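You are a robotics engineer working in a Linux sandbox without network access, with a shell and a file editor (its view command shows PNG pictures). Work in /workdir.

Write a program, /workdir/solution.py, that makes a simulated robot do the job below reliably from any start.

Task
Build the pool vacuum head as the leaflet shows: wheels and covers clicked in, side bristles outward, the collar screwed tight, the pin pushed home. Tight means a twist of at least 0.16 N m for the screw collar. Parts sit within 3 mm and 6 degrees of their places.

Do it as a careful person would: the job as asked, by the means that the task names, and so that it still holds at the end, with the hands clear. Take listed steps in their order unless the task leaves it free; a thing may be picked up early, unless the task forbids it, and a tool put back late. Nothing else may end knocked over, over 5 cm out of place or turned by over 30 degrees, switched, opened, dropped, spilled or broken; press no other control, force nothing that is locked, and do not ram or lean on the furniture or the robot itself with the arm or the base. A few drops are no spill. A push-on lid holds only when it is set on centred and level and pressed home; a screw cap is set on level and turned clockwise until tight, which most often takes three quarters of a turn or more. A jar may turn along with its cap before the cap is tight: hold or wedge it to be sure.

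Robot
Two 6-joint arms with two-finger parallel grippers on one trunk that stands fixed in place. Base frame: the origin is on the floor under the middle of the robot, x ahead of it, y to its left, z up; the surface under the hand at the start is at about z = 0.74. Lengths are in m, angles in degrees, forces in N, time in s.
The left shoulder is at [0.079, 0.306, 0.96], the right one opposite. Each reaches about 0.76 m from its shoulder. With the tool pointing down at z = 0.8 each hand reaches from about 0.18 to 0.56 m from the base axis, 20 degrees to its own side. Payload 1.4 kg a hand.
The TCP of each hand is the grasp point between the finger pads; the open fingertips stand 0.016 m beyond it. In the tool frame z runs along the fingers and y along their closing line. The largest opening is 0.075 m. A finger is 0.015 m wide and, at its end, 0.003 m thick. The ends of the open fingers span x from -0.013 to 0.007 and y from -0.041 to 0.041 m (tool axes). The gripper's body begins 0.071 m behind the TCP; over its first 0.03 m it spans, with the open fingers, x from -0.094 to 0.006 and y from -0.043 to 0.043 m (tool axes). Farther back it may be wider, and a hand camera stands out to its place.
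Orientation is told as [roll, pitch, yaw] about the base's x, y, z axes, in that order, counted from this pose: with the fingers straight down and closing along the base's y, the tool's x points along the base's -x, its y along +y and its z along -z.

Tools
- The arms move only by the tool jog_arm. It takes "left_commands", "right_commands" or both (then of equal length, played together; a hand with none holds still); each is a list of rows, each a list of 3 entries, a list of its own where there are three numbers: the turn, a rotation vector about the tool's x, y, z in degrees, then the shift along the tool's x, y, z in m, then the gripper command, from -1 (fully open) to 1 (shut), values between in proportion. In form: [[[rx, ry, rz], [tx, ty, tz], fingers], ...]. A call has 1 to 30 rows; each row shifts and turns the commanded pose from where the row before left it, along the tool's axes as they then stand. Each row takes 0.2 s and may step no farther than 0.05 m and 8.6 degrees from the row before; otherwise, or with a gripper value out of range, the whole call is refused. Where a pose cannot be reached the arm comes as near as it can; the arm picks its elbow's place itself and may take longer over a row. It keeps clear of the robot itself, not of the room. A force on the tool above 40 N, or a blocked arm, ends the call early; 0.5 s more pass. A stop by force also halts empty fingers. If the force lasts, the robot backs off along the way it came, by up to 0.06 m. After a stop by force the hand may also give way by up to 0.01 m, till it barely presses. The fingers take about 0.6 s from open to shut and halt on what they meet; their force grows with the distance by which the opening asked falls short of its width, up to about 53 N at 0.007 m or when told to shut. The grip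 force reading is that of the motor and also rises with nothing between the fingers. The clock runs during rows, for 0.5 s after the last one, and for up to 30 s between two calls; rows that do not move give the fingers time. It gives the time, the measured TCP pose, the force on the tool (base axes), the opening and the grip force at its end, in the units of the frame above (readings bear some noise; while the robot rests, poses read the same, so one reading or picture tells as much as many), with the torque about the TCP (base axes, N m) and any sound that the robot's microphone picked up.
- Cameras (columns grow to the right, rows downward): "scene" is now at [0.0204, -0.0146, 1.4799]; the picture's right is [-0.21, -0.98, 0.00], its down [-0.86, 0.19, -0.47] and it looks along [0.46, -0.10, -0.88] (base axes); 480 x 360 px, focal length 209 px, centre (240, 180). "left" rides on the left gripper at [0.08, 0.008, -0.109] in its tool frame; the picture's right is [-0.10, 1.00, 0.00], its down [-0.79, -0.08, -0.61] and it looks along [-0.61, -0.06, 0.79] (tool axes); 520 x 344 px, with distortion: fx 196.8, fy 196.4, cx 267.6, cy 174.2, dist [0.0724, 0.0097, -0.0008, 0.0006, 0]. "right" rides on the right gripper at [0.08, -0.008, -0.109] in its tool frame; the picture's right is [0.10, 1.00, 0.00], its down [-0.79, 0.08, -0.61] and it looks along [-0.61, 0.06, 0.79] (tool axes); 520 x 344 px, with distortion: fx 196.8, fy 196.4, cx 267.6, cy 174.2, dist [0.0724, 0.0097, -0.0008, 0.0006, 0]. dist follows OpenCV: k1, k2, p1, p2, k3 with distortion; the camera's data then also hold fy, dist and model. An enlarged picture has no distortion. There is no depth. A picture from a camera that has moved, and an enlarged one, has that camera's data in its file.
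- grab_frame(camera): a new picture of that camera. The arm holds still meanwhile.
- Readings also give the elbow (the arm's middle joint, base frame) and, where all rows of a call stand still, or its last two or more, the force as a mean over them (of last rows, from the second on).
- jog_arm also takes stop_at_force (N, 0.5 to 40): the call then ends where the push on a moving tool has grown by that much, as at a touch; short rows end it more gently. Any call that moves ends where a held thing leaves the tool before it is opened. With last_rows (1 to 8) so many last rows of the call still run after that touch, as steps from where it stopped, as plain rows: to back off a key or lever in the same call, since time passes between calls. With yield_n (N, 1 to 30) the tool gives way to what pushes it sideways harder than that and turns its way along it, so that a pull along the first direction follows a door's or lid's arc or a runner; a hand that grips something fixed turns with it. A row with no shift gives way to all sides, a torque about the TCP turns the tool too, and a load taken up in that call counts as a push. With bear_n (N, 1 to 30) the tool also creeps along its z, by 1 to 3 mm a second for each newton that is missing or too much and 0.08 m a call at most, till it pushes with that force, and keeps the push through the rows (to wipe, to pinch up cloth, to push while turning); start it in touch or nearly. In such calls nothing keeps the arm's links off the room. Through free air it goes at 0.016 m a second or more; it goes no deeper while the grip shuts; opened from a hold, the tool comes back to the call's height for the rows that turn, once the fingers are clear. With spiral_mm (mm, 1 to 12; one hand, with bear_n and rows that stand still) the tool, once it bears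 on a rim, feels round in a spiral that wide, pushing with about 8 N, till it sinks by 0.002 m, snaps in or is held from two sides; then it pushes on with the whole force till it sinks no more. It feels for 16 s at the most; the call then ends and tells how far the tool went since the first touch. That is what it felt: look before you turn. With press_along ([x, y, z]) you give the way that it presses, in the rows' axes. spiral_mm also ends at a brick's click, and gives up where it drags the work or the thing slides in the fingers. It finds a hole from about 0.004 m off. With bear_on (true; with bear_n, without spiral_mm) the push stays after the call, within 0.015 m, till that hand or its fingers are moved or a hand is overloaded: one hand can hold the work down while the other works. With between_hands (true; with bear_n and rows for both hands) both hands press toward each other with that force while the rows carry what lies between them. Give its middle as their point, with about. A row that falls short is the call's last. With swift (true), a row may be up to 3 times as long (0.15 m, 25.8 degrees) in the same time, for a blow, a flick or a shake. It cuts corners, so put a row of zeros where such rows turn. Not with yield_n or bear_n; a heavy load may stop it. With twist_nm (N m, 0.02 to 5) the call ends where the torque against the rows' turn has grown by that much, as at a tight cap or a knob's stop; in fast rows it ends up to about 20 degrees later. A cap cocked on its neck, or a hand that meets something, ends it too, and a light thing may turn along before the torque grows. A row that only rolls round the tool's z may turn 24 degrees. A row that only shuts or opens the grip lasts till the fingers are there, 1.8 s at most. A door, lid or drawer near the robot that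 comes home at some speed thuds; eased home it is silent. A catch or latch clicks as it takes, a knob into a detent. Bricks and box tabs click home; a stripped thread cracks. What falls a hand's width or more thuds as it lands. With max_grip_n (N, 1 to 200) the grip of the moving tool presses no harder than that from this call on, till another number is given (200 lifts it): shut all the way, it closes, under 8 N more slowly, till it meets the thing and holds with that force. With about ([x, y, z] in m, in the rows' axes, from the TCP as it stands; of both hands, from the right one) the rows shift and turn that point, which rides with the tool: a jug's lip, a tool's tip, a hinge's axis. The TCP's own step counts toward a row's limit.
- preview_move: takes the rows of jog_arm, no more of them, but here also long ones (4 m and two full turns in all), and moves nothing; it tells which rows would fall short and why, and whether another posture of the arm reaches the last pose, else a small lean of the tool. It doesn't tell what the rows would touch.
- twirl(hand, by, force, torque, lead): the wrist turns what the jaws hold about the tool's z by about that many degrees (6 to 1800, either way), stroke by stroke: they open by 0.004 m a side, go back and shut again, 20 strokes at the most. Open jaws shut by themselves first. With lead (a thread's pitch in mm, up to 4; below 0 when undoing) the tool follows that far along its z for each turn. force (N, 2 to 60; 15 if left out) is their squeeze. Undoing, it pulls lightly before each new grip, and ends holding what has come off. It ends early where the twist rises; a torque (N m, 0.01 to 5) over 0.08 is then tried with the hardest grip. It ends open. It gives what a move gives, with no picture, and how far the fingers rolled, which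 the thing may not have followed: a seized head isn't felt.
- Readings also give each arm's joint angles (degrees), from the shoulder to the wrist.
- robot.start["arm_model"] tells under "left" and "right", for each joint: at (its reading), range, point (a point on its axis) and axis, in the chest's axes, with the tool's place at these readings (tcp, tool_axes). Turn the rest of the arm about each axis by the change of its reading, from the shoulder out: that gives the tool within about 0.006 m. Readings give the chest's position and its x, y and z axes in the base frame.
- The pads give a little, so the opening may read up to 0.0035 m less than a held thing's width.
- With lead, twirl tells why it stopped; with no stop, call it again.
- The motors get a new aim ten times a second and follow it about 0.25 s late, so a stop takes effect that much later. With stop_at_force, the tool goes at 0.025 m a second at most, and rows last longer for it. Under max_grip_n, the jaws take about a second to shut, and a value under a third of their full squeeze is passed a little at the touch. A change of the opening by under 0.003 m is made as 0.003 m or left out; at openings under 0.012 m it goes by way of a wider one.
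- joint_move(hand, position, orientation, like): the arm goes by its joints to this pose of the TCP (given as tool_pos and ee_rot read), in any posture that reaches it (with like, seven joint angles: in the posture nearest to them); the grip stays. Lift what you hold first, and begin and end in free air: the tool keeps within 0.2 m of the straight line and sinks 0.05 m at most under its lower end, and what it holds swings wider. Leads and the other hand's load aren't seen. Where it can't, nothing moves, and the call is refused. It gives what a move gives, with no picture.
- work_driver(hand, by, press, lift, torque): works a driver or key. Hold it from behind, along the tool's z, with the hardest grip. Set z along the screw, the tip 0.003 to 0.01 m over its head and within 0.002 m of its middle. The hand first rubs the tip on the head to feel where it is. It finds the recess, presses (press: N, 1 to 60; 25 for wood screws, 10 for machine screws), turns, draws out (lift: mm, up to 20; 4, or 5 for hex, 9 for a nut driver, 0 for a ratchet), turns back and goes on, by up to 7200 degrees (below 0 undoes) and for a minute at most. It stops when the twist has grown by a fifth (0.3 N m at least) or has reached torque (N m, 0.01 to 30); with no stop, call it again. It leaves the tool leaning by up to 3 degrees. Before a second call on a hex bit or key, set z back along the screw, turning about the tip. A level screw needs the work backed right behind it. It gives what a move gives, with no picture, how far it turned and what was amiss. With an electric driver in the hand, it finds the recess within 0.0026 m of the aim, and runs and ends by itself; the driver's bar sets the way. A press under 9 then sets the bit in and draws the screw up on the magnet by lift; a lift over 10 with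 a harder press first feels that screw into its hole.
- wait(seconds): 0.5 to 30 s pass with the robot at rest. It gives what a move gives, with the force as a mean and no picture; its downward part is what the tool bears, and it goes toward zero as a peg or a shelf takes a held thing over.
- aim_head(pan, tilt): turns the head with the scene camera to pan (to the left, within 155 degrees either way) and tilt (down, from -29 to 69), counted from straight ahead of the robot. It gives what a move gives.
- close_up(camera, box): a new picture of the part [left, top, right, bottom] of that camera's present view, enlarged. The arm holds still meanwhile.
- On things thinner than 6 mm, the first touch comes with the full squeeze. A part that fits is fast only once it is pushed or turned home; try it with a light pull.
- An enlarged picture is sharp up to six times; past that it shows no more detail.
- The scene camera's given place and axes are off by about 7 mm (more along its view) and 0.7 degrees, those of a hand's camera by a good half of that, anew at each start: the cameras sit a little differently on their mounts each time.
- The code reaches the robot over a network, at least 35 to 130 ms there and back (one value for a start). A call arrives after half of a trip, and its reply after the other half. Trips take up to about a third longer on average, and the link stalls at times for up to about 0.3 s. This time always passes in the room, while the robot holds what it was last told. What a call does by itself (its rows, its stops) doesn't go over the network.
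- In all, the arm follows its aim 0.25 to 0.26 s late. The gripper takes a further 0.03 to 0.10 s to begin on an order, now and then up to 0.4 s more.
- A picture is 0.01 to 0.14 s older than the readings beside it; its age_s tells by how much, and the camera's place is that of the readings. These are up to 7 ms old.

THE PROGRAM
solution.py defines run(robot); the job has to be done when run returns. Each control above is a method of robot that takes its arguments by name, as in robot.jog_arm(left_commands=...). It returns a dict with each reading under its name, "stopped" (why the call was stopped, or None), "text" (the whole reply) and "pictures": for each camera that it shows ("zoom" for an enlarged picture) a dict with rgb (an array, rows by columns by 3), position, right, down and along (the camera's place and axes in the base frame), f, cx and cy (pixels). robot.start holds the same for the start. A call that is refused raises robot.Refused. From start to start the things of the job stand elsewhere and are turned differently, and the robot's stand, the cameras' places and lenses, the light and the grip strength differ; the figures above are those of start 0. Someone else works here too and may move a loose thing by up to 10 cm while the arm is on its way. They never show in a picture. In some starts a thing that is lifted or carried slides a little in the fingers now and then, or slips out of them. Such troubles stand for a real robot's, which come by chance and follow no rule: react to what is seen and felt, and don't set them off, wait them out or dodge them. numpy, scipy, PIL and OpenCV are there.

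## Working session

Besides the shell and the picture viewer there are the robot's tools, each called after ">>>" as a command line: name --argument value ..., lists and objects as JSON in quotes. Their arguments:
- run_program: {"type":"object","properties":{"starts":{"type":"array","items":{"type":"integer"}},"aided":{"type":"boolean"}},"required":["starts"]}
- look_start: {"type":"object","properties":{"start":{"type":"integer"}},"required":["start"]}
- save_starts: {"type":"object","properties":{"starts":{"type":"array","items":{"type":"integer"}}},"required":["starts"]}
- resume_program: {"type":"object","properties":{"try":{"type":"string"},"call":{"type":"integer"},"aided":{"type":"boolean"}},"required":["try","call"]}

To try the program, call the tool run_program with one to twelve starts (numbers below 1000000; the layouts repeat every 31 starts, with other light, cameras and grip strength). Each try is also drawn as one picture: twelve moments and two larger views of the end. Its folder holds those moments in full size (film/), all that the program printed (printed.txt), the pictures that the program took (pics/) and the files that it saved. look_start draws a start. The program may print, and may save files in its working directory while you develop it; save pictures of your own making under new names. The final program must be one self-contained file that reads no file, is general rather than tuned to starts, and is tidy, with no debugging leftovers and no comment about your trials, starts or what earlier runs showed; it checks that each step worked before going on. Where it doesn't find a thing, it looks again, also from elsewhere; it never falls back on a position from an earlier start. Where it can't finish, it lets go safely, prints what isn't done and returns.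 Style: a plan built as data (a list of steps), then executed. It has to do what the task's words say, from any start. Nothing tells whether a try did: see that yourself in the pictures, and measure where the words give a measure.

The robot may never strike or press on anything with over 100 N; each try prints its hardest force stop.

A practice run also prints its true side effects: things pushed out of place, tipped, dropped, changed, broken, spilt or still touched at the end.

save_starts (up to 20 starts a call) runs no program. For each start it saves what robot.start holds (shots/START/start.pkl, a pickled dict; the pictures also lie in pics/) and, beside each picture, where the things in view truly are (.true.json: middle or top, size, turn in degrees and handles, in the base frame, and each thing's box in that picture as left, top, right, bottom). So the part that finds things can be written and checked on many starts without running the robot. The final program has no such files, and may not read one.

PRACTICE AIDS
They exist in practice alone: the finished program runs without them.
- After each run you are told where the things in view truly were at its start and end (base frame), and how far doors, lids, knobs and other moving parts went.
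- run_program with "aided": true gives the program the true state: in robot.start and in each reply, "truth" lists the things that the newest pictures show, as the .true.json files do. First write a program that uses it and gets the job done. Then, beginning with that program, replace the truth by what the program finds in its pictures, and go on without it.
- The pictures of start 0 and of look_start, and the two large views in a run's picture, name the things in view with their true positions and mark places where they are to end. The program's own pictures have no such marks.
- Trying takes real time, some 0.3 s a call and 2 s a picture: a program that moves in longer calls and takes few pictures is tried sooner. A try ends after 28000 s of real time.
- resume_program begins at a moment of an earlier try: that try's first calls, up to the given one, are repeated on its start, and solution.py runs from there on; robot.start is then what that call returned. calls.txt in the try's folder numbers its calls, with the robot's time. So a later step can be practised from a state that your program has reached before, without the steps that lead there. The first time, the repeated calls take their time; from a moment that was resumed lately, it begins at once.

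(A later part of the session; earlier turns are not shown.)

```bash
cd /workdir; cat src/f_plan.py
```

```text
# ---------------------------------------------------------------- room to move

def cloud(shape, gap):
    """Points, about gap apart, along the edges and across the faces of the shape's solids."""
    points = []
    for corners in shape.corners:
        for a, b, c in corners[ConvexHull(corners).simplices]:
            n = int(max(norm(a - b), norm(b - c), norm(c - a)) / gap) + 1
            w = grid(np.arange(n + 1), np.arange(n + 1)) / n
            w = w[w.sum(1) <= 1.001]
            points.append(a + w @ [b - a, c - a])
    points = np.vstack(points)
    points = points[np.argsort(-np.linalg.norm(points - points.mean(0), axis=1))]
    return points[np.unique(np.round(points / gap), axis=0, return_index=True)[1]].astype(np.float32)


@lru_cache(maxsize=256)
def finger_cloud(width):
    """The fingers, shut on a thing of that width and let go of it."""
    shut, loose = (cloud(finger_shape(w), 4 * MM) for w in (width + 3 * MM, min(WIDEST, width + 14 * MM)))
    keep = np.arange(len(shut)) % 4 == 0
    return np.r_[shut[(shut[:, 2] > 0) | keep], loose[loose[:, 2] > 0], loose[loose[:, 2] <= 0][::3]]


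def body_cloud():
    s = Shape()
    s.box((-94, 8), (-47, 47), (-105, -68), False)
    s.drum(38, -200, -105, at=(-44, 0))
    s.box((66, 97), (-23, 23), (-128, -95), False)
    s.box((0, 66), (-15, 15), (-135, -112), False)
    return cloud(s, 15 * MM)


BODY = body_cloud()
GUARDS = np.array([(x, y * c, z, r) for c in SIGNS for x, y, z, r in (      # balls that the robot keeps off its stand
    (-3, 35, -5, 36), (-3, 50, -49, 35), (77, 5, -128, 41), (-82, 46, -60, 40))]) * MM
STAND_EDGE = np.array([0.143, 0.85])
EYE, SIGHT = np.array([80, 0, -109]) * MM, unit([-0.42, 0, 0.9])


def placed(poses, points):
    poses = poses.astype(np.float32)
    return points @ poses[..., :3, :3].swapaxes(-1, -2) + poses[..., None, :3, 3]


class Relief:
    """The height of whatever stands on the table, with a narrow, a middling and a wide margin around it."""
    CELL, CORNER = 2 * MM, np.float32([-0.4, -1.0])

    def __init__(self, solids):
        top = np.full((1000, 700), TABLE, np.float32)
        for P in sorted((apply(T, c) for shape, T in solids for c in shape.corners), key=lambda P: P[:, 2].max()):
            hull = cv2.convexHull(np.round((P[:, :2] - self.CORNER) / self.CELL).astype(np.int32))
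            cv2.fillConvexPoly(top, hull, float(max(TABLE, P[:, 2].max())))
        self.maps = [cv2.dilate(top, cv2.getStructuringElement(cv2.MORPH_ELLIPSE, (n, n))) for n in (3, 9, 19)]

    def gap(self, P, margin):
        """How high the lowest of the points P is over what is under it."""
        cell = np.clip((P[..., :2] - self.CORNER) / self.CELL + 0.5, 0, [699, 999]).astype(int)
        return (P[..., 2] - self.maps[margin][cell[..., 1], cell[..., 0]]).min(-1)


def reach_cost(arm, tools, shifts):
    """How awkward the tool poses are for the arm, also when so shifted; infinite where it can't take them."""
    leeway = np.min([arm.chain.leeway(arm.calibration.rough_joints(pose(d) @ tools)) for d in shifts], 0)
    lean = np.arccos(np.clip(-tools[..., 2, 2], -1, 1))
    x, z = np.moveaxis(np.maximum(placed(tools, GUARDS[:, :3])[..., ::2] - STAND_EDGE, 0), -1, 0)
    room = (np.hypot(x, z) - GUARDS[:, 3]).min(-1)
    cost = ((lean / (30 * DEG)) ** 2 + (np.maximum(0, 22 * DEG - leeway) / (14 * DEG)) ** 2
            + (np.maximum(0, 50 * MM - room) / (20 * MM)) ** 2)
    return np.where((leeway > 2 * DEG) & (lean < 58 * DEG) & (room > 12 * MM), cost, np.inf)


def crowding_cost(tools, width, relief):
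    """How near the hand comes to things, and whether they block its camera; infinite where it would touch."""
    fingers, body = placed(tools, finger_cloud(width)), placed(tools, BODY)
    sight = placed(tools, np.float32(np.linspace(EYE, FINGERTIPS, 14)[:-2]))
    cost = 0.8 * (relief.gap(fingers, 1) < 0) + 1.0 * (relief.gap(body, 2) < 15 * MM) + 1.5 * (relief.gap(sight, 0) < 0)
    return np.where((relief.gap(fingers, 0) > 0.5 * MM) & (relief.gap(body, 1) > 5 * MM), cost, np.inf)


def hold_costs(arm, poses, turns, holds, relief, shifts):
    """For each pose of a part and each hold: the cost with the best of the turns, and the tool's pose."""
    poses, turns, costs, chosen = np.array(poses)[:, None], np.array([pose(R=R) for R in turns]), [], []
    for hold in holds:
        tools = poses @ (turns @ hold.tool)
        cost, downward = np.full(tools.shape[:2], np.inf), tools[..., 2, 2] < -0.5
        cost[downward] = reach_cost(arm, tools[downward], shifts)
        cost[np.argsort(np.argsort(cost, -1), -1) >= max(3, 200 // len(poses))] = np.inf
        reached = np.isfinite(cost)
        batches = np.array_split(tools[reached], reached.sum() // 300 + 1)
        cost[reached] += hold.cost + np.concatenate([crowding_cost(batch, hold.width, relief) for batch in batches])
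        best = np.arange(len(poses)), cost.argmin(1)
        costs.append(cost[best])
        chosen.append(tools[best])
    return np.stack(costs, 1), np.stack(chosen, 1)


class Route:
    """The cheapest ways to bring a part of some kind to a seat, if need be by setting it down on the way.
    With `clear_of` it has to be set down, and well away from that pose."""
    RELAY = 4.0
    LIFTS = (UP * 0, UP * 0.045)

    def __init__(self, bench, arms, kind, seat, clear_of=None):
        self.bench, self.arms, self.kind, self.seat, self.clear_of = bench, arms, kind, seat, clear_of
        self.spots, self.relays, self.holds, self.rests = None, 0, kind.pinches, kind.rests
        if any(t.askew and t.kind is kind for t in bench.loose):
            self.widen()

    def widen(self):
        """Takes in the ways to right a part."""
        kind = self.kind
        self.spots, self.holds, self.rests = None, kind.pinches + kind.rolled_pinches(), [*kind.rests, *kind.attitudes()]

    def to_seat(self, arm, holds, relief, hover=True):
        kind, inward = self.kind, self.bench.deck[:3, :3] @ self.kind.inward
        before = -inward * (kind.gates[0][0] + 12) * MM
        T = shifted(self.bench.deck @ self.seat, -inward * kind.short * MM)
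        shifts = (0 * UP, before, before + UP * 0.02) if hover else [0 * UP]
        cost, tools = hold_costs(arm, [T], kind.either or kind.same, holds, relief, shifts)
        return np.where([hold.fits for hold in holds], cost[0], np.inf), tools[0]

    def places(self, relief, R):
        """Free places on the table for a part that lies so; for one that is put aside, also far from there."""
        places = grid(np.arange(0.24, 0.62, 0.012), np.arange(-0.6, 0.6, 0.012), [TABLE + MM])
        radius = np.linalg.norm(np.vstack(self.kind.shape.corners) @ R[:2].T, axis=1).max()
        ring = np.c_[np.r_[circle(12), circle(6) / 2] * radius, np.zeros(18)]
        free = self.bench.on_table(places, radius + 0.015) & (relief.gap(places[:, None] + ring, 2) > 0)
        if self.clear_of is None:
            free &= abs(places[:, 1]) < 0.42
        else:
            free &= np.linalg.norm(places - self.clear_of[:3, 3], axis=1) > 0.24
        places = places[free, :2]
        return places[spread(places, 28, np.linalg.norm(places - [0.3, 0], axis=1).argmin(), 0.04)] if free.any() else []

    def find_spots(self, thing):
        """Poses in which to set the part down, and what it costs to go on from each."""
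        kind, relief = self.kind, Relief(self.bench.obstacles(thing))
        lies = [(kind.lying(rz(a * DEG) @ R, x, y, 0), self.RELAY + 4 * bool(i)) for i, R in enumerate(self.rests)
                for x, y in self.places(relief, R)[:28 if i < len(kind.rests) else 16]
                for a in range(0, max(1, 360 if i else kind.period), 30)]
        if not lies:
            raise Trouble('there is no free place on the table')
        poses, tolls = (np.array(x) for x in zip(*lies))
        there = np.array([hold_costs(arm, poses, kind.same, self.holds, relief, self.LIFTS)[0] for arm in self.arms])
        onward = direct = np.array([self.to_seat(arm, self.holds, relief)[0] for arm in self.arms])
        for _ in range(4):
            rest = tolls + (there + onward[:, None]).min((0, 2))
            onward = np.minimum(direct, (there + rest[:, None]).min(1))
        if self.clear_of is not None:
            others = [t.T for t in self.bench.loose if t is not thing] + [self.bench.deck @ S for S in BRUSH.seats]
            rest = np.minimum(rest, 20) / 4 + [(0.25 / min(apart(T, other) for other in others)) ** 2 for T in poses]
            onward = (there + rest[:, None]).min(1)
        self.spots = poses, rest, onward

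    def options(self, thing):
        """Every way to take the thing: its cost, the arm, the hold and the tool's pose."""
        kind, relief = self.kind, Relief(self.bench.obstacles(thing))
        sunk = UP * max(0, TABLE - kind.bottom(thing.T))
        for i, arm in enumerate(self.arms):
            cost, tools = hold_costs(arm, [shifted(thing.T, sunk)], kind.same, self.holds, relief, self.LIFTS)
            onward = self.spots[2][i] if self.spots else self.to_seat(arm, self.holds, relief)[0]
            for c, hold, tool in zip(cost[0] + onward, self.holds, tools[0]):
                yield c, arm, hold, shifted(tool, -sunk)

    def pick(self, thing, near=None):
        """The best way to take the thing; one near a given arm and pose is preferred."""
        def rank(option):
            cost, arm, _, tool = option
            return cost + 0.7 * (near is not None and (near[0] is not arm or angle((inv(tool) @ near[1])[:3, :3]) > 0.26))
        best = min(self.options(thing), key=rank)
        if not self.spots and (best[0] > self.RELAY + 1 or self.clear_of is not None):
            self.find_spots(thing)
            best = min(self.options(thing), key=rank)
        return best

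    def choose(self, things):
        """The thing that is best taken next."""
        things = sorted(things, key=lambda thing: min(option[0] for option in self.options(thing)))
        if self.pick(things[0])[0] > self.RELAY + 1:
            things.sort(key=lambda thing: self.pick(thing)[0])
        return things[0]

    def place(self, arm, hold, afresh=False):
        """Where to take a part that is so held: the tool's pose there, and whether that is at the seat."""
        relief = Relief(self.bench.obstacles())
        (cost,), (tool,) = self.to_seat(arm, [hold], relief)
        if not np.isfinite(cost):
            (cost,), (tool,) = self.to_seat(arm, [hold], relief, hover=False)
            cost += 3
        cost += 100 * afresh
        if cost > self.RELAY + 2 + 2 * self.relays:
            if not self.spots:
                self.find_spots(None)
            poses, rest, _ = self.spots
            costs, tools = hold_costs(arm, poses, self.kind.same, [hold], relief, self.LIFTS)
            costs = costs[:, 0] + np.minimum(rest, 50) + 2 * np.linalg.norm(poses[:, :2, 3] - arm.T[:2, 3], axis=1)
            if costs.min() < cost:
                self.relays += 1
                return tools[costs.argmin(), 0], False
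        if np.isfinite(cost):
            return tool, True
        if self.rests is not self.kind.rests:
            raise Trouble('there is no place within reach for it')
        self.widen()
        return self.place(arm, hold, afresh)


def best_hold(arms, busy, poses, holds, relief, spans=(1,)):
    """The arm, and its tool's poses, with which to hold a part through a span of successive ones of these poses."""
    options = []
    for arm in arms:
        cost, tools = hold_costs(arm, poses, [np.eye(3)], holds, relief, (0 * UP, 0.025 * UP))
        options += [(cost[i:i + span, j].max() + 0.7 * (arm is not busy) - span / 2, arm, tools[i:i + span, j])
                    for span in spans for i, j in np.ndindex(len(poses) - span + 1, len(holds))]
    cost, arm, tools = min(options, key=lambda o: o[0])
    note('best hold', '%.1f' % cost, len(tools), arm.side, arm.calibration.joints(tools[0]) / DEG, arm.calibration.joints(tools[-1]) / DEG)  # DEV
    if not np.isfinite(cost):
        raise Trouble('neither hand gets at it')
    return arm, tools


def best_pull(arms, thing, relief):
    """The arm, the tool's pose with the fingertips on or just behind a part, and the way to draw it from there."""
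    kind, options = thing.kind, []
    top, half = np.r_[thing.T[:2, 3], kind.top(thing.T) - MM], abs(kind.shape.corners[0]).max(0)
    for arm in arms:
        x, y, _ = top - arm.chain.root
        heading = rz(np.arctan2(y, x))
        turns = [heading @ ry(-a) @ rz(h) @ DOWN for a, h in grid(np.arange(20, 58, 6), [-90, -45, 0, 45, 90]) * DEG]
        for aside in (0, -25, 25, -45, 45):
            out = heading @ rz(aside * DEG)[:, 0]
            track = top - np.outer(np.linspace(0, 0.08, 9), out)
            if relief.gap(track * [1, 1, 0] + UP * (TABLE + MM), 2) < 0:
                continue
            for beyond in np.linspace(0, (half / np.maximum(abs(out @ thing.T[:3, :3]), 1e-6)).min() + 8 * MM, 6):
                tools = np.array([pose(top + out * beyond, R) @ pose([0, 0, -16 * MM]) for R in turns])
                cost = reach_cost(arm, tools, (0 * UP, 0.025 * UP, -0.07 * out)) / 4 + abs(aside) / 45 - beyond / 0.01
                cost += sum(crowding_cost(pose(UP * 5 * MM - out * d) @ tools, 0, relief) for d in (0, 0.035, 0.07)) / 3
                options.append((cost.min(), arm, tools[cost.argmin()], -0.07 * out))
    cost, *best = min(options, key=lambda o: o[0], default=[np.inf])
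    if not np.isfinite(cost):
        raise Trouble(f'the {kind.name} is out of reach')
    return best


def spread(points, count, first, least=0.0):
    """Indices of up to so many points that lie far from each other."""
    chosen, distance = [first], np.linalg.norm(points - points[first], axis=1)
    while len(chosen) < count and distance.max() > least:
        chosen.append(distance.argmax())
        distance = np.minimum(distance, np.linalg.norm(points - points[chosen[-1]], axis=1))
    return chosen


def viewpoints(arm, point, distances, relief, clear=0.03):
    """Tool poses from which the hand's camera looks down at the point past the fingertips, and their joints."""
    tools = np.array([pose(point, rz(h) @ ry(-a) @ rx(b) @ DOWN) @ pose(-EYE - SIGHT * d) for h, a, b, d in
                      grid(np.arange(0, 360, 15) * DEG, np.array([-30, -15, 0, 12, 25]) * DEG,
                           np.array([-15, 0, 15]) * DEG, distances)])
    q = arm.calibration.rough_joints(tools)
    good = arm.chain.leeway(q) > 12 * DEG
    good[good] = relief.gap(placed(tools[good], np.r_[BODY, finger_cloud(WIDEST)]), 2) > clear
    return tools[good], q[good]


def way_over(arm, goal, relief, load):
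    """The lowest path by which the tool, with a load's points, passes from over its place to over the goal."""
    width = max(arm.opening, (1 - arm.fingers) * WIDEST / 2)
    points = np.r_[BODY, finger_cloud(round(width, 3))[::3], load].astype(np.float32)
    ends, best = (arm.T, goal), (np.inf, None)
    for height in np.arange(min(T[2, 3] for T in ends), 1.1, 0.012):
        a, b = (arm.calibration.joints(shifted(T, UP * max(0, height - T[2, 3]))) for T in ends)
        middle = arm.calibration.pose((a + b) / 2)
        outward = unit((middle[:3, 3] - arm.chain.root) * [1, 1, 0])
        for detour in (0, -0.06, 0.06, -0.12, -0.18) if apart(*ends) > 0.12 else (0,):
            via = arm.calibration.joints(shifted(middle, outward * detour + UP * max(0, height - middle[2, 3])))
            path = np.r_[np.linspace(a, via, 16), np.linspace(via, b, 16)[1:]]
            cost = height + 0.15 * abs(detour)
            if cost < best[0] and relief.gap(placed(np.array([arm.calibration.pose(q) for q in path]), points),
                                             2).min() > 12 * MM:
                best = cost, (a, via, b)
        if height > best[0]:
            break
    if best[1] is None:
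        raise Trouble('there is no free way')
    return best[1]
```

```bash
cd /workdir; sed -n 1,300p src/g_job.py
```

```text
# ---------------------------------------------------------------- the work

class Worker:
    """Moves one arm at a time, and knows what it holds."""

    def __init__(self, robot):
        self.robot, self.bench = robot, Bench(robot)
        self.arms = [Arm(robot, 'left'), Arm(robot, 'right')]
        self.arm, self.kind, self.hold, self.clarity, self.fallen = None, None, None, 0.0, None

    # -- getting about

    def hand(self):
        """The hand and what it holds, as they hide things from its camera."""
        return [(hand_shape(self.arm.opening), self.arm.T)] + ([(self.kind.shape, self.held())] if self.hold else [])

    def held(self):
        return self.arm.T @ inv(self.hold.tool)

    def carry(self, kind, hold=None):
        self.kind, self.hold, self.clarity = kind, hold, 0.0
        self.bench.carried, self.arm.load = kind, kind.weight if kind else 0.0

    def travel(self, goal):
        """Goes up, over all that is in the way, and down to the goal."""
        arm = self.arm
        load = apply(inv(self.hold.tool), cloud(self.kind.shape, 12 * MM)) if self.hold else np.zeros((0, 3))
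        start, via, end = way_over(arm, goal, Relief(self.bench.airspace()), load)
        if norm(offset(arm.T, arm.calibration.pose(start))[:3]) > 5 * MM:
            arm.line(arm.calibration.pose(start))
        arm.follow([via, end], 5 * DEG)
        if norm(offset(arm.calibration.pose(end), goal)[:3]) > 5 * MM:
            arm.line(goal)

    def park(self):
        if self.arm:
            self.travel(self.arm.calibration.pose(PARKED))

    def use(self, arm):
        if arm is not self.arm:
            self.park()
            self.arm = arm
        arm.resume()

    # -- getting ready

    def clear_view(self):
        for arm in self.arms:
            arm.resume()
            raised = arm.calibration.joints(shifted(arm.T, UP * max(0, 1.0 - arm.T[2, 3])))
            arm.follow([raised, np.r_[-60 * DEG, PARKED[1:]], PARKED], 6 * DEG)

    def survey(self):
        self.park()
        self.bench.overview()

    def find_fingers(self):
        """Corrects the camera's place on the hand by the outline of the fingers."""
        arm, fits = self.arm, []
        for width in (0.025, 0.055):
            arm.open(width)
            pic, fingers = arm.picture(apply(arm.T, np.array([0, 0, -5 * MM])), 2.7), finger_shape(arm.opening)
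            pic.T, along = arm.mount, arm.mount[:3, 2]
            pic.maps['dark'] = ramp(pic.image.max(2), 84, 43)
            starts = search(fingers, 'dark', [pose(along * d * MM) for d in (-5, 0, 5)], pic, (), 0.012, along)
            T, quality = max((fit(fingers, T, [pic], belief(4, 0.4), (), (3, 2, 1, 0.5), pose()) for _, T in starts),
                             key=lambda f: f[1])
            dev_fit('fingers', arm.side, quality, T, pic, fingers, ())  # DEV
            if quality > 0.5:
                fits.append(offset(pose(), T))
        arm.open(WIDEST)
        if fits:
            arm.mount = inv(moved(pose(), np.mean(fits, 0))) @ arm.mount
        return bool(fits)

    def calibrate(self, arm):
        """Learns where the tool truly is from views of the deck in many postures."""
        self.use(arm)
        relief, deck = Relief(self.bench.airspace()), self.bench.deck
        side = np.sign(arm.chain.root[1])
        points = [apply(deck, np.array([0, y * side, 0])) for y in (0.11, 0.02, -0.06)]
        fingers_found, tried = False, []
        for _ in range(16):
            close = len(arm.calibration.views) >= 3
            distances = np.array((0.22, 0.27) if close else (0.27, 0.33)) + 0.08 * self.bench.missing(FORK)
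            found = [viewpoints(arm, p, distances, relief, 0.03 if close else 0.06) for p in points]
            tools, q = (np.concatenate(x) for x in zip(*found))
            gaps = [np.linalg.norm((q - other) * [1.5, 1.5, 1, 1, 1.5, 0.5], axis=1) for other in tried]
            best = np.min(gaps, 0).argmax() if tried else reach_cost(arm, tools, [0 * UP]).argmin()
            tried.append(q[best])
            self.travel(tools[best])
            fingers_found = fingers_found or self.find_fingers()
            pics = [arm.picture(), arm.picture(apply(arm.T, np.array([0.01, 0, 0.09])), 1.8)]
            T, quality = self.bench.sight_deck(pics, self.hand(), 0.025 if close else 0.055)
            note('calib', '%.2f' % quality, offset(arm.T, deck @ inv(T) @ arm.T) / np.repeat([MM, DEG], 3))  # DEV
            if fingers_found and quality > 0.38:
                arm.calibration.learn(arm.q, arm.strain, deck @ inv(T) @ arm.T)
            if len(arm.calibration.views) >= 10:
                return
        if len(arm.calibration.views) < 5:
            raise Trouble('the hand camera does not make out the deck')

    # -- looking for parts

    def unseen(self):
        return [kind for kind in PARTS if self.bench.missing(kind) > 0]

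    def go_to_view(self, point, distances=(0.28, 0.34), unlike=()):
        """Brings a hand's camera to where it looks down at that point of the table, from another side than in those
        pictures; False if neither gets there."""
        point, relief, options = np.r_[point[:2], TABLE], Relief(self.bench.airspace()), []
        for arm in [self.arm] if self.hold else self.arms:
            tools = viewpoints(arm, point, distances, relief)[0]
            rays = tools[:, :3, :3] @ SIGHT
            costs = 8 * (1 + rays[:, 2]) + reach_cost(arm, tools, [0 * UP]) / 2 + (arm is not self.arm)
            for pic in unlike:
                costs += 30 * np.maximum(0, rays @ unit(point - pic.T[:3, 3]) - 0.78) + 2 * (arm is not self.arm)
            options += [(cost, arm, tool) for cost, tool in zip(costs, tools) if np.isfinite(cost)]
        if options:
            _, arm, tool = min(options, key=lambda o: o[0])
            self.use(arm)
            if not self.hold:
                arm.prepare(WIDEST)
            self.travel(tool)
        return bool(options)

    def find_fallen(self, kind, around):
        """Looks there for a part that may lie in any way and on anything."""
        if self.go_to_view(around):
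            for T in self.bench.suspects(kind, self.arm.picture(), self.hand())[:2]:
                views = []
                for _ in range(3):
                    if self.go_to_view(T[:3, 3], (0.21, 0.25, 0.3), [wide for wide, _ in views]):
                        views.append((self.arm.picture(), self.arm.picture(T[:3, 3], 2.0 if kind is FORK else 2.8)))
                dev_views(self, kind, T, views)  # DEV
                if views and self.bench.identify(kind, T[:3, 3], views):
                    return

    def sweep(self):
        """Looks over the table with the hands' cameras till all parts are found, first behind the tall things."""
        bench = self.bench
        eye = np.array(self.robot.start['pictures']['scene']['position'])
        shadows = [t.T[:3, 3] + 0.07 * unit((t.T[:3, 3] - eye) * [1, 1, 0]) for t in bench.loose if t.kind is FORK]
        places = [bench.middle + [x, y, 0] for x, y in (
            (0.17, -0.2), (0.17, -0.42), (-0.08, -0.48), (-0.08, -0.26), (0.17, 0.0),
            (0.17, 0.2), (0.17, 0.42), (-0.08, 0.48), (-0.08, 0.26), (-0.12, 0.0))]
        for point in shadows + places:
            if self.unseen() and self.go_to_view(point):
                bench.survey(self.arm.picture(), self.hand(), 0.17, around=pose(point))
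                note('sweep', point, [k.name for k in self.unseen()])  # DEV
        for point in [bench.middle + [0, 0.1, 0], bench.middle - [0, 0.1, 0]] + places:
            for kind in self.unseen():
                self.find_fallen(kind, point)

    # -- taking a part

    def take(self, route, thing):
        kind, bench, near = route.kind, self.bench, None
        for _ in range(4):
            cost, arm, hold, tool = route.pick(thing, near)
            if not np.isfinite(cost):
                raise Trouble(f'the {kind.name} is out of reach')
            above = shifted(tool, UP * max(0.04, kind.top(thing.T) + 0.045 - tool[2, 3]))
            if near and arm is near[0] and apart(tool, near[1]) < 0.03 and angle(tool[:3, :3].T @ near[1][:3, :3]) < 0.35:
                break
            self.use(arm)
            roomy = Relief(bench.obstacles(thing)).gap(placed(above, finger_cloud(WIDEST)), 2) > 5 * MM
            arm.prepare(WIDEST if roomy else hold.width + 18 * MM)
            self.travel(above)
            self.inspect(thing, True)
            near = arm, tool
        note('take', kind.name, arm.side, '%.1f' % cost, 'at', thing.T[:3, 3] * 1e3, 'w', hold.width, 'q', arm.calibration.joints(tool) / DEG)  # DEV
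        grasp = inv(thing.T) @ tool
        arm.prepare(hold.width + 18 * MM)
        arm.line(shifted(tool, UP * (above[2, 3] - tool[2, 3] - 0.02)))
        self.inspect(thing)
        arm.line(thing.T @ grasp)
        self.inspect(thing)
        arm.trim(thing.T @ grasp, FINGERTIPS, kind.aim * MM)
        arm.shut(kind.squeeze)
        note('grip', arm.opening * 1e3, hold.width * 1e3, arm.reply[arm.side + '_grasp_force'])  # DEV
        if not -4.5 * MM < arm.opening - hold.width < 2.5 * MM:
            arm.open(hold.width + 18 * MM)
            raise Trouble(f'the fingers did not shut on the {kind.name} as they should')
        bench.loose.remove(thing)
        twin = min((thing.T @ pose(R=S) for S in kind.same), key=lambda T: angle((inv(T @ hold.tool) @ tool)[:3, :3]))
        grasp = inv(twin) @ arm.T
        self.carry(kind, replace(hold, tool=grasp @ pose([0, apply(inv(grasp) @ hold.tool, FINGERTIPS)[1], 0])))
        arm.line(shifted(arm.T, UP * 0.025))
        self.sight_held()

    def inspect(self, thing, rough=False):
        if not self.bench.inspect(self.arm, thing, rough):
            self.bench.loose.remove(thing)
            self.bench.mistaken.append((thing.kind, thing.T))
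            raise Lost(f'the {thing.kind.name} is not where it was')

    def check_grip(self):
        if self.hold and self.arm.opening < self.hold.width - 6 * MM:
            self.fallen = self.kind, self.held()[:3, 3]
            self.carry(None)
            raise Lost(f'the {self.fallen[0].name} has slipped out of the fingers')

    def sight_held(self, pic=None, others=()):
        """Measures how the part sits in the fingers, and looks farther if it seems to have slid."""
        self.check_grip()
        kind, arm, T, tips = self.kind, self.arm, self.held(), self.arm.T @ pose(FINGERTIPS)
        pic = pic or arm.picture(T[:3, 3], kind.zoom)
        others, info = self.hand()[:1] + list(others), belief((2, 1, 2), (1.5, 4, 1.5), arm.T[:3, :3])
        line = self.hold.tool[:3, 1]
        square = turn_onto((line * (abs(line) > 0.17)) @ self.hold.tool[:3, :3], [0, 1, 0])
        best = measure(kind.shape, T, [pic], info, others, tips @ pose(R=square) @ inv(tips) @ T)
        if best[1] < max(0.3, 0.8 * self.clarity):
            for turn in (0, -7, 7, -15, 15, -25, 25)[:1 if kind is WHEEL else 7]:
                starts = [tips @ pose([x, 0, z], ry(turn * DEG)) @ inv(tips) @ T
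                          for x, z in grid([0, -5, 5], [0, -5, 5, 10]) * MM]
                start = Outline(kind.shape, starts[0], [pic], others).best(starts, info, 2.5, 1)[0]
                found = fit(kind.shape, start, [pic], info, others, (1.5, 0.6))
                best = found if found[1] > best[1] + 0.06 else best
        dev_fit('held', kind.name, best[1], best[0], pic, kind.shape, others)  # DEV
        d = offset(inv(arm.T) @ T, inv(arm.T) @ best[0]) / np.repeat([MM, DEG], 3)  # DEV
        if abs(d).max() > 1 or not self.clarity or best[1] < 0.8 * self.clarity: note('held', '%.2f' % best[1], d, 'w %.1f' % (arm.opening * 1e3))  # DEV
        self.hold, self.clarity = replace(self.hold, tool=inv(best[0]) @ arm.T), best[1]

    def let_go(self):
        arm, width = self.arm, self.hold.width
        self.carry(None)
        arm.relax()
        arm.open(width + 14 * MM)
        arm.rise(0.04)

    def set_down(self, tool):
        arm, kind = self.arm, self.kind
        part = tool @ inv(self.hold.tool)
        self.travel(shifted(tool, UP * 0.018))
        self.sight_held()
        arm.line(shifted(part @ self.hold.tool, -UP * 2 * MM), learn=False)
        T = kind.settled(self.held())
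        self.bench.loose.append(Thing(kind, kind.lying(T[:3, :3], *T[:2, 3], 0), askew=T[2, 2] < 0.2 and kind is not WHEEL))
        self.let_go()

    def put_down(self):
        route = Route(self.bench, self.arms, self.kind, self.kind.seats[0])
        self.set_down(route.place(self.arm, self.hold, afresh=True)[0])

    def put_aside(self, thing, clear_of):
        route = Route(self.bench, self.arms, thing.kind, thing.kind.seats[0], clear_of)
        self.take(route, thing)
        self.set_down(route.place(self.arm, self.hold, afresh=True)[0])

    def draw_nearer(self, thing):
        """Draws a part that lies far out over the table with the tips of the shut fingers."""
        arm, tool, pull = best_pull(self.arms, thing, Relief(self.bench.obstacles(thing)))
        note('pull', arm.side, thing.T[:3, 3] * 1e3, tool[:3, 3] * 1e3, pull * 1e3, arm.calibration.joints(tool) / DEG)  # DEV
        self.use(arm)
        arm.prepare(0)
        self.travel(shifted(tool, UP * 0.025))
        arm.line(tool, learn=False)
        try:
            arm.load = -3.0
            arm.line(shifted(tool, pull), 2 * DEG, learn=False)
        finally:
            arm.load = 0.0
        arm.relax()
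        arm.rise(0.04)
        self.bench.loose.remove(thing)
        self.survey()
        self.sweep()

    def make_room(self, route, thing):
        """For a part that neither hand gets at: puts aside what is in the way, or else draws the part nearer."""
        bench = self.bench
        if self.go_to_view(thing.T[:3, 3], (0.2, 0.26, 0.32)):
            self.inspect(thing, True)
        if np.isfinite(route.pick(thing)[0]):
            return
        for other in sorted(bench.loose, key=lambda t: apart(t.T, thing.T)):
            if other is not thing and other.kind in PARTS and (other.kind is FORK or apart(other.T, thing.T) < 0.17):
                bench.loose.remove(other)
                cost = Route(bench, self.arms, route.kind, route.seat).pick(thing)[0]
                bench.loose.append(other)
                if np.isfinite(cost):
                    return self.put_aside(other, thing.T)
        self.draw_nearer(thing)

    # -- at the deck

    def sight_seat(self, reach=0.0):
        """Measures the deck, which may be off by `reach`, and the held part together; gives the enlarged picture."""
        self.check_grip()
        arm, bench = self.arm, self.bench
        close = (self.held()[:3, 3], self.kind.zoom) if self.hold else (apply(arm.T, np.array([0, 0, 0.03])), 1.9)
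        pics = [arm.picture(*close)]
        T, quality = (bench.deck, 0) if reach else bench.glimpse_deck(pics[0], self.hand())
        for reach in (max(reach, 6 * MM), 55 * MM):
            if quality < 0.37:
                pics = pics if len(pics) > 1 else [arm.picture(), *pics]
                T, quality = max((T, quality), bench.sight_deck(pics, self.hand(), reach), key=lambda f: f[1])
```

```bash
cd /workdir; sed -n 301,546p src/g_job.py; cat src/h_steps.py
```

```text
        d = offset(bench.deck, T) / np.repeat([MM, DEG], 3)  # DEV
        if abs(d).max() > 2.5 or quality < 0.4: note('deck', '%.2f' % quality, d)  # DEV
        if quality < 0.28:
            raise Lost('the deck is not where it was')
        bench.deck = T
        if self.hold:
            self.sight_held(pics[-1], bench.assembly())
        return pics[-1]

    def reach_on_deck(self, arm, tool, width, above=0.03):
        """Takes the empty hand down to a pose in the deck's frame."""
        self.use(arm)
        arm.prepare(width)
        self.travel(shifted(self.bench.deck @ tool, UP * above))
        self.sight_seat(12 * MM)
        arm.line(shifted(self.bench.deck @ tool, UP * 0.012))
        self.sight_seat()
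        arm.trim(shifted(self.bench.deck @ tool, UP * 0.012), FINGERTIPS, 1.5 * MM)
        arm.line(self.bench.deck @ tool)
        self.sight_seat()

    def sight_fitted(self, part):
        """Where a fitted part is in the deck's frame."""
        kind, bench, pic = part.kind, self.bench, self.sight_seat(12 * MM)
        T, others = bench.deck @ part.T, self.hand() + bench.assembly(part)
        info = belief(0.4 + 3 * abs(np.array(kind.inward)), 3, bench.deck[:3, :3])
        starts = [shifted(T, -bench.deck[:3, :3] @ kind.inward * d * MM) for d in np.arange(0, kind.proud, 4)]
        guided = max((measure(kind.shape, start, [pic], info, others) for start in starts), key=lambda f: f[1])
        free = measure(kind.shape, guided[0], [pic], belief(6, 6), others)
        T, quality = free if free[1] > guided[1] + 0.12 else guided
        dev_fit('seated', kind.name, quality, T, pic, kind.shape, others, bench.deck @ part.T)  # DEV
        note('SEATED', kind.name, '%.2f %.2f' % (guided[1], free[1]), offset(part.T, inv(bench.deck) @ T) / np.repeat([MM, DEG], 3), offset(part.T, inv(bench.deck) @ free[0])[:3] / MM, self.arm.sounds)  # DEV
        if quality < 0.22:
            bench.fitted.remove(part)
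            raise Lost(f'the {kind.name} is not in its seat')
        return inv(bench.deck) @ T

    def tamp(self, part, high):
        """Presses a part home with the fingertips, harder and harder till it clicks."""
        kind, bench, tip = part.kind, self.bench, np.array([7, 0, 16]) * MM
        top = [0, 0, kind.top(part.T) - part.T[2, 3] + max(3, high) * MM]
        holds = [Pinch(pose(top, rz(h * DEG) @ ry(-a * DEG) @ DOWN) @ pose(-tip), 12 * MM, 0, True)
                 for h in (90, 270) for a in (5, 15, 25, 35)]
        arm, (tool,) = best_hold(self.arms, self.arm, [bench.deck @ pose(part.T[:3, 3])], holds, Relief(bench.obstacles()))
        tool = inv(bench.deck) @ tool
        self.reach_on_deck(arm, shifted(tool, UP * 4 * MM), 12 * MM)
        arm.trim(bench.deck @ shifted(tool, UP * 4 * MM), tip, 1.2 * MM)
        arm.line(bench.deck @ shifted(tool, -UP * 6 * MM), learn=False)
        with suppress(Halted):
            for force in (15, 24, 31, 38, 46)[:5 if kind.clicks else 2]:
                if not self.clicked():
                    arm.press(-UP * force, tip)
                    note('tamp', force, np.array(arm.reply[arm.side + '_wrist_force']), (apply(inv(bench.deck) @ arm.T, tip) - apply(tool, tip)) / MM)  # DEV
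        arm.relax()
        arm.rise(0.04)

    def clicked(self):
        return any(arm.sounds.rfind('snap') > arm.sounds.rfind('pop') for arm in self.arms)

    def hush(self):
        for arm in self.arms:
            arm.sounds = ''


class Seating:
    """Brings the held part through its gates into its seat. Lengths are in mm, along the deck's axes.

    One big joint drives the part in, as that keeps its line best; others steer it beforehand. What the camera
    tells is a little off, so it keeps odds on where the opening truly is, and betters them with every try."""
    OFFSETS = np.linspace(-5, 5, 51)

    def __init__(self, worker, seat, tool):
        self.worker, self.arm, self.kind, self.bench = worker, worker.arm, worker.kind, worker.bench
        self.inward = np.array(self.kind.inward, float)
        self.across = np.eye(3)[self.inward == 0]
        self.seated = pose(seat[:3, 3], (inv(self.bench.deck) @ tool @ inv(worker.hold.tool))[:3, :3])
        self.nose = self.inward @ self.seated[:3, :3] * self.kind.nose * MM
        self.joints = ([1, 3, 4] if self.inward[2] else [0, 1, 3]) + [5] * bool(self.kind.period)
        self.driver, self.farther = np.arange(6) == self.joints[0], self.kind.farther
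        radii = np.hypot(*np.meshgrid(self.OFFSETS, self.OFFSETS))
        self.odds = np.exp(-0.5 * (radii / 0.7) ** 2) + 0.03 * np.exp(-0.5 * (radii / 2) ** 2)

    def ray(self):
        return unit((inv(self.worker.hold.tool) - self.arm.mount)[:3, 3]) @ (inv(self.arm.T) @ self.bench.deck)[:3, :3]

    def tip(self):
        return apply(inv(self.worker.hold.tool), self.nose)

    def way(self):
        return self.bench.deck[:3, :3] @ self.inward

    def goal(self, before, aim=(0, 0)):
        away = np.dot(aim, self.across) + self.farther * self.ray() - before * self.inward
        return self.bench.deck @ shifted(self.seated, away * MM) @ self.worker.hold.tool

    def drive(self, distance, q):
        """The driver's turn that takes the nose inward by that distance."""
        return self.driver * distance * MM / (self.way() @ self.arm.chain.jacobian(q, self.tip())[:3, self.joints[0]])

    def standing(self):
        """How far the nose is before the seat, how far it is off to the sides, and the part's tilt."""
        part = inv(self.bench.deck) @ self.worker.held()
        miss = (apply(part, self.nose) - apply(self.seated, self.nose)) / MM - self.farther * self.ray()
        axis = (part @ inv(self.seated))[:3, :3] @ self.inward
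        return -miss @ self.inward, self.across @ miss, norm(np.cross(axis, self.inward))

    def look(self, reach=0.0):
        self.worker.sight_seat(reach)
        note('standing', '%.1f' % self.standing()[0], self.standing()[1], rotvec((inv(self.bench.deck) @ self.worker.held() @ inv(self.seated))[:3, :3]) / DEG)  # DEV

    def next_gate(self):
        before, _, tilt = self.standing()
        return next((gate for gate in self.kind.gates if before + 22 * tilt > gate[0] - 2.2), None)

    def chances(self, play, offsets):
        return ndtr((play - abs(self.OFFSETS - offsets)) / 0.3)

    def best_aim(self, gate):
        A, B = (self.chances(play, self.OFFSETS[:, None]) for play in gate[1:])
        return self.OFFSETS[list(np.unravel_index((A @ self.odds @ B).argmax(), A.shape))]

    def approach(self):
        """Sights the seat from over the whole assembly."""
        hover = self.goal(self.kind.gates[0][0] + 8)
        bottom = self.kind.bottom(hover @ inv(self.worker.hold.tool))
        self.worker.travel(shifted(hover, UP * max(0.01, self.bench.top() + 0.012 - bottom)))
        self.arm.resume()
        self.look(12 * MM)

    def set_out(self, gate):
        """Goes, with all joints, to where a stroke leads into the gate with the part level."""
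        q = self.arm.calibration.joints(self.goal(gate[0]))
        self.arm.line(self.arm.calibration.pose(q - self.drive(8, q)))
        self.look(6 * MM)

    def line_up(self, gate, aim):
        room, leeway = (6.5, 2.5) if gate is self.kind.gates[0] else (4.5, 1.4)
        tolerance = np.where(self.driver, leeway, np.clip(0.35 * min(gate[1:]), 0.22, 0.8)) * MM
        self.arm.trim(self.goal(gate[0], aim), self.tip(), tolerance, self.joints, self.drive(room, self.arm.q))

    def stroke(self, before):
        turns = self.arm.corrections(self.goal(before), self.tip(), self.joints)[0]
        with suppress(Halted):
            self.arm.follow(self.arm.q + turns * self.driver, 0.6 * DEG, self.driver, learn=False)

    def slide(self, before, aim=(0, 0)):
        with suppress(Halted):
            self.arm.line(self.goal(before, aim), 1.5 * DEG, learn=False)

    def insist(self):
        """A light push, under which a part that has landed on a lead-in slides on."""
        self.arm.press(self.way() * 3.5, self.tip(), self.way() * 3 * MM, 4)
        self.arm.relax(2)

    def try_gate(self, gate):
        before, _, tilt = self.standing()
        if before > gate[0] + 14 or tilt > 2.2 * DEG and gate is self.kind.gates[0]:
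            self.set_out(gate)
        aim = self.best_aim(gate)
        self.line_up(gate, aim)
        if min(gate[1:]) < 1:
            self.look()
            self.line_up(gate, aim)
        self.stroke(gate[0] - 8)
        self.look()
        if self.next_gate() is gate:
            note('INSIST')  # DEV
            self.insist()
            self.look()
        if self.next_gate() is gate:
            self.missed(gate, aim)
        note('GATE', gate[0], 'aim', aim, 'BLOCKED farther %.1f' % self.farther if self.next_gate() is gate else 'passed')  # DEV

    def missed(self, gate, aim):
        """Learns from a part that rests on the rim of a gate: how far off that is, and where the opening is not."""
        slope = self.ray() @ self.inward
        self.farther -= 0.5 * np.clip(self.standing()[0] - gate[0], -3, 3) * slope / (slope ** 2 + 0.05)
        for at in (aim, self.standing()[1]):
            self.odds *= 1 - 0.55 * np.outer(*map(self.chances, gate[1:], at))

    def push_home(self):
        kind, arm = self.kind, self.arm
        with suppress(Halted):
            if self.standing()[0] > kind.short + 4:
                self.slide(kind.short)
                self.look()  # DEV
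            left = max(0, self.standing()[0] - kind.short)
            for force in kind.pushes:
                if not self.worker.clicked():
                    arm.press(self.way() * force, self.tip(), self.way() * left * MM)
                    note('press', force, np.array(arm.reply[arm.side + '_wrist_force']))  # DEV
                left = 0

    def through(self):
        return self.next_gate() is None or self.worker.clicked()

    def run(self):
        self.approach()
        try:
            self.set_out(self.kind.gates[0])
            for _ in range(self.kind.tries):
                if not self.through():
                    self.try_gate(self.next_gate())
            if not self.through():
                raise Trouble(f'the {self.kind.name} does not go in')
            self.push_home()
        except Trouble:
            self.worker.check_grip()
            self.slide(self.kind.gates[0][0] + 10)
            raise
        self.worker.check_grip()
        self.bench.fitted.append(Thing(self.kind, self.seated))
        self.worker.let_go()


class PinSeating(Seating):
    """The pin goes in level. No single joint takes it far along its line, so that only brings its tip to the hole."""

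    def next_gate(self):
        return self.kind.gates[0] if self.standing()[0] > 25.5 else None

    def try_gate(self, gate):
        aim = self.best_aim(gate)
        self.line_up(gate, aim)
        self.look()
        self.line_up(gate, aim)
        self.stroke(gate[0] - 2)
        self.look()  # DEV
        self.slide(19)
        self.look()
        note('GATE', gate[0], 'aim', aim, 'BLOCKED' if self.next_gate() else 'passed')  # DEV
        if self.next_gate():
            self.missed(gate, aim)
            self.set_out(gate)

    def push_home(self):
        """Held lightly, the pin follows its holes and does not jam."""
        for squeeze in (6, 12, 20):
            if self.standing()[0] > self.kind.short + 3:
                self.arm.shut(squeeze)
                self.slide(self.kind.short - 1)
                self.look()
                note('light', squeeze, self.arm.reply[self.arm.side + '_grasp_force'])  # DEV


SEATINGS = {PIN: PinSeating}


# ---------------------------------------------------------------- the steps

class Job(Worker):
    def get_ready(self):
        if self.bench.deck is None:
            self.clear_view()
        self.survey()
        note('missing', [k.name for k in self.unseen()])  # DEV
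        for arm in self.arms[::-1]:
            if len(arm.calibration.views) < 5:
                self.calibrate(arm)
        self.sweep()

    def free_seat(self, kind):
        """Of the seats that are still empty, the one farthest from the parts."""
        bench = self.bench
        middle = np.mean([t.T for t in bench.loose if t.kind is kind] or [bench.deck], 0)
        seats = [S for S in kind.seats if not any(t.kind is kind and apart(t.T, S) < 0.01 for t in bench.fitted)]
        return max(seats, key=lambda S: apart(bench.deck @ S, middle))

    def fetch(self, kind, seat):
        """Takes one of the loose parts of that kind, and gives its route."""
        for _ in range(4):
            route, things = Route(self.bench, self.arms, kind, seat), [t for t in self.bench.loose if t.kind is kind]
            things = [t for t in things if t.askew] or things
            if not things:
                raise Lost(f'no {kind.name} is in sight')
            thing = route.choose(things)
            if np.isfinite(route.pick(thing)[0]):
                self.take(route, thing)
                return route
            self.make_room(route, thing)
        raise Trouble(f'the {kind.name} is out of reach')

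    def bring(self, kind):
        """Brings one part of that kind to a seat, if need be by way of the table."""
        if self.hold and self.kind is not kind:
            self.put_down()
        seat, afresh = self.free_seat(kind), bool(self.hold)
        route = Route(self.bench, self.arms, kind, seat) if self.hold else self.fetch(kind, seat)
        for _ in range(6):
            tool, at_seat = route.place(self.arm, self.hold, afresh)
            note('place', at_seat, tool[:3, 3] * 1e3, 'q', self.arm.calibration.joints(tool) / DEG)  # DEV
            if at_seat:
                self.hush()
                return SEATINGS.get(kind, Seating)(self, seat, tool).run()
            self.set_down(tool)
            self.take(route, self.bench.loose[-1])
            afresh = False
        raise Trouble(f'the {kind.name} could not be brought to its seat')

    def mount(self, kind, count):
        """Sees to it that so many parts of that kind are home, going by the last one's click or else by its looks."""
        bench = self.bench
        if sum(t.kind is kind for t in bench.fitted) < count:
            self.bring(kind)
        part = bench.fitted[-1]
        for _ in range(3):
            if kind.clicks and self.clicked():
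                return
            T = self.sight_fitted(part)
            miss, inward = offset(part.T, T), np.array(kind.inward)
            high, aside = -miss[:3] @ inward / MM, norm(np.cross(miss[:3], inward)) / MM
            askew = aside > 1.8 or norm(np.cross(miss[3:], inward)) > 5 * DEG
            if askew and kind is not PIN or high > (kind.gates[-1][0] - 2.2 if len(kind.pushes) > 1 else kind.proud):
                bench.fitted.remove(part)
                bench.loose.append(Thing(kind, bench.deck @ T, askew=True))
                raise Trouble(f'the {kind.name} is not in its seat')
            if high < kind.proud and not kind.clicks:
                return
            self.tamp(part, high)
        raise Trouble(f'the {kind.name} does not go home')

    def squeeze_pin(self):
        """Squeezes the pin home, with one finger on its head and one behind the post that stops it."""
        bench = self.bench
        grip = pinches((55, -12.5, 42), 61, [0], [39])[0].tool
        arm = min(self.arms, key=lambda a: reach_cost(a, (bench.deck @ grip)[None], [0 * UP])[0] + (a is not self.arm))
        self.reach_on_deck(arm, grip, WIDEST, 0.04)
        note('squeeze at', offset(grip, inv(bench.deck) @ arm.T) / np.repeat([MM, DEG], 3), np.array(arm.reply[arm.side + '_wrist_force']))  # DEV
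        arm.line(bench.deck @ shifted(grip, [0, 7 * MM, 0]), 1.5 * DEG, learn=False)
        for force in (8, 30):
            arm.shut(force)
            note('squeeze', force, 'w %.1f' % (arm.opening * 1e3), arm.reply[arm.side + '_grasp_force'])  # DEV
        home = 51.5 * MM < arm.opening < 55 * MM
        arm.open(WIDEST)
        arm.rise(0.04)
        if not home:
            raise Trouble('the pin does not go home')

    def screw_collar(self):
        """Turns the collar clockwise, stroke by stroke, till it is down and resists."""
        bench, collar = self.bench, self.bench.fitted[-1]
        poses = [bench.deck @ pose(collar.T[:3, 3] + UP * 4 * MM, rz(a * DEG)) for a in range(120, -121, -10)]
        arm, tools = best_hold(self.arms, self.arm, poses, COLLAR.pinches, Relief(bench.obstacles(collar)), (11, 9, 7))
        tools, width = inv(bench.deck) @ tools, COLLAR.pinches[0].width + 12 * MM
        self.reach_on_deck(arm, tools[0], width)
        for _ in range(30):
            arm.trim(bench.deck @ tools[0], FINGERTIPS, 1.5 * MM)
            arm.shut(COLLAR.squeeze)
            q0, d0 = arm.T, bench.deck  # DEV
            gripped, tight = abs(arm.opening - COLLAR.pinches[0].width) < 3 * MM, False
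            path = [arm.calibration.joints(bench.deck @ shifted(T, -UP * 3 * MM)) for T in tools]
            try:
                arm.follow(path[1:], 2.5 * DEG, learn=False, twist_nm=0.35)
            except Halted:
                tight = gripped and any(arm.resists(np.sign(path[-1] - path[0])[5]) for _ in range(3))
            note('stroke', _, tight, 'w %.1f' % (arm.opening * 1e3), offset(q0, arm.T) / np.repeat([MM, DEG], 3), np.round(arm.reply[arm.side + '_moment'], 2).tolist(), np.array(arm.reply[arm.side + '_wrist_force']))  # DEV
            arm.relax(2)
            arm.open(width)
            reached = np.argmin([angle((inv(bench.deck @ T) @ arm.T)[:3, :3]) for T in tools])
            arm.follow([arm.calibration.joints(bench.deck @ T) for T in tools[max(0, reached - 1)::-1]])
            high = (self.sight_fitted(collar) - collar.T)[2, 3]
            note('deck moved', offset(d0, bench.deck) / np.repeat([MM, DEG], 3))  # DEV
            if tight and high < 2 * MM:
                return arm.rise(0.04)
        raise Trouble('the collar does not get tight')

    def recover(self, trouble):
        """Gets the hand clear after a step has failed, and finds again what is lost."""
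        if self.arm:
            with suppress(Lost):
                self.check_grip()
            with suppress(Halted):
                if not self.hold:
                    self.arm.open(max(self.arm.opening, 0.03))
                self.arm.rise(max(0.01, min(0.06, TABLE + 0.16 - self.arm.T[2, 3])))
        fallen, self.fallen = self.fallen, None
        if fallen and trouble:
            self.find_fallen(*fallen)
        if trouble and self.bench.deck is not None and (self.unseen() or isinstance(trouble, Lost) and not fallen):
            self.survey()
            self.sweep()

    def attempt(self, action, *arguments):
        """Does a step, in several tries if need be; gives what is amiss if none succeeds."""
        trouble = None
        for _ in range(8):
            try:
                if trouble:
                    self.recover(trouble)
                return action(self, *arguments)
            except Exception as error:
                trouble = error
                note('TROUBLE', repr(error), '' if isinstance(error, Trouble) else __import__('traceback').format_exc())  # DEV
        return trouble

    def give_up(self):
        """Sets down what the hand holds, and takes the hands clear."""
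        with suppress(Trouble, self.robot.Refused):
            self.recover(None)
            if self.hold:
                self.put_down()
            self.park()


def plan():
    steps = [('find the parts and calibrate the arms', Job.get_ready)]
    for kind in PARTS:
        count = len(kind.seats)
        steps += [(f'fit the {kind.name}' + f' no. {n}' * (count > 1), Job.mount, kind, n) for n in range(1, count + 1)]
        steps += [('screw the collar tight', Job.screw_collar)] * (kind is COLLAR)
    return steps + [('push the pin home', Job.squeeze_pin), ('take the hands clear', Job.park)]


def run(robot):
    job, steps = Job(robot), plan()
    for i, (name, *step) in enumerate(steps):
        trouble = job.attempt(*step)
        if trouble:
            job.give_up()
            print(f'Could not {name}: {trouble}.')
            print('Not done:', '; '.join(step[0] for step in steps[i:-1]))
            return
    print('The vacuum head is built.')
```

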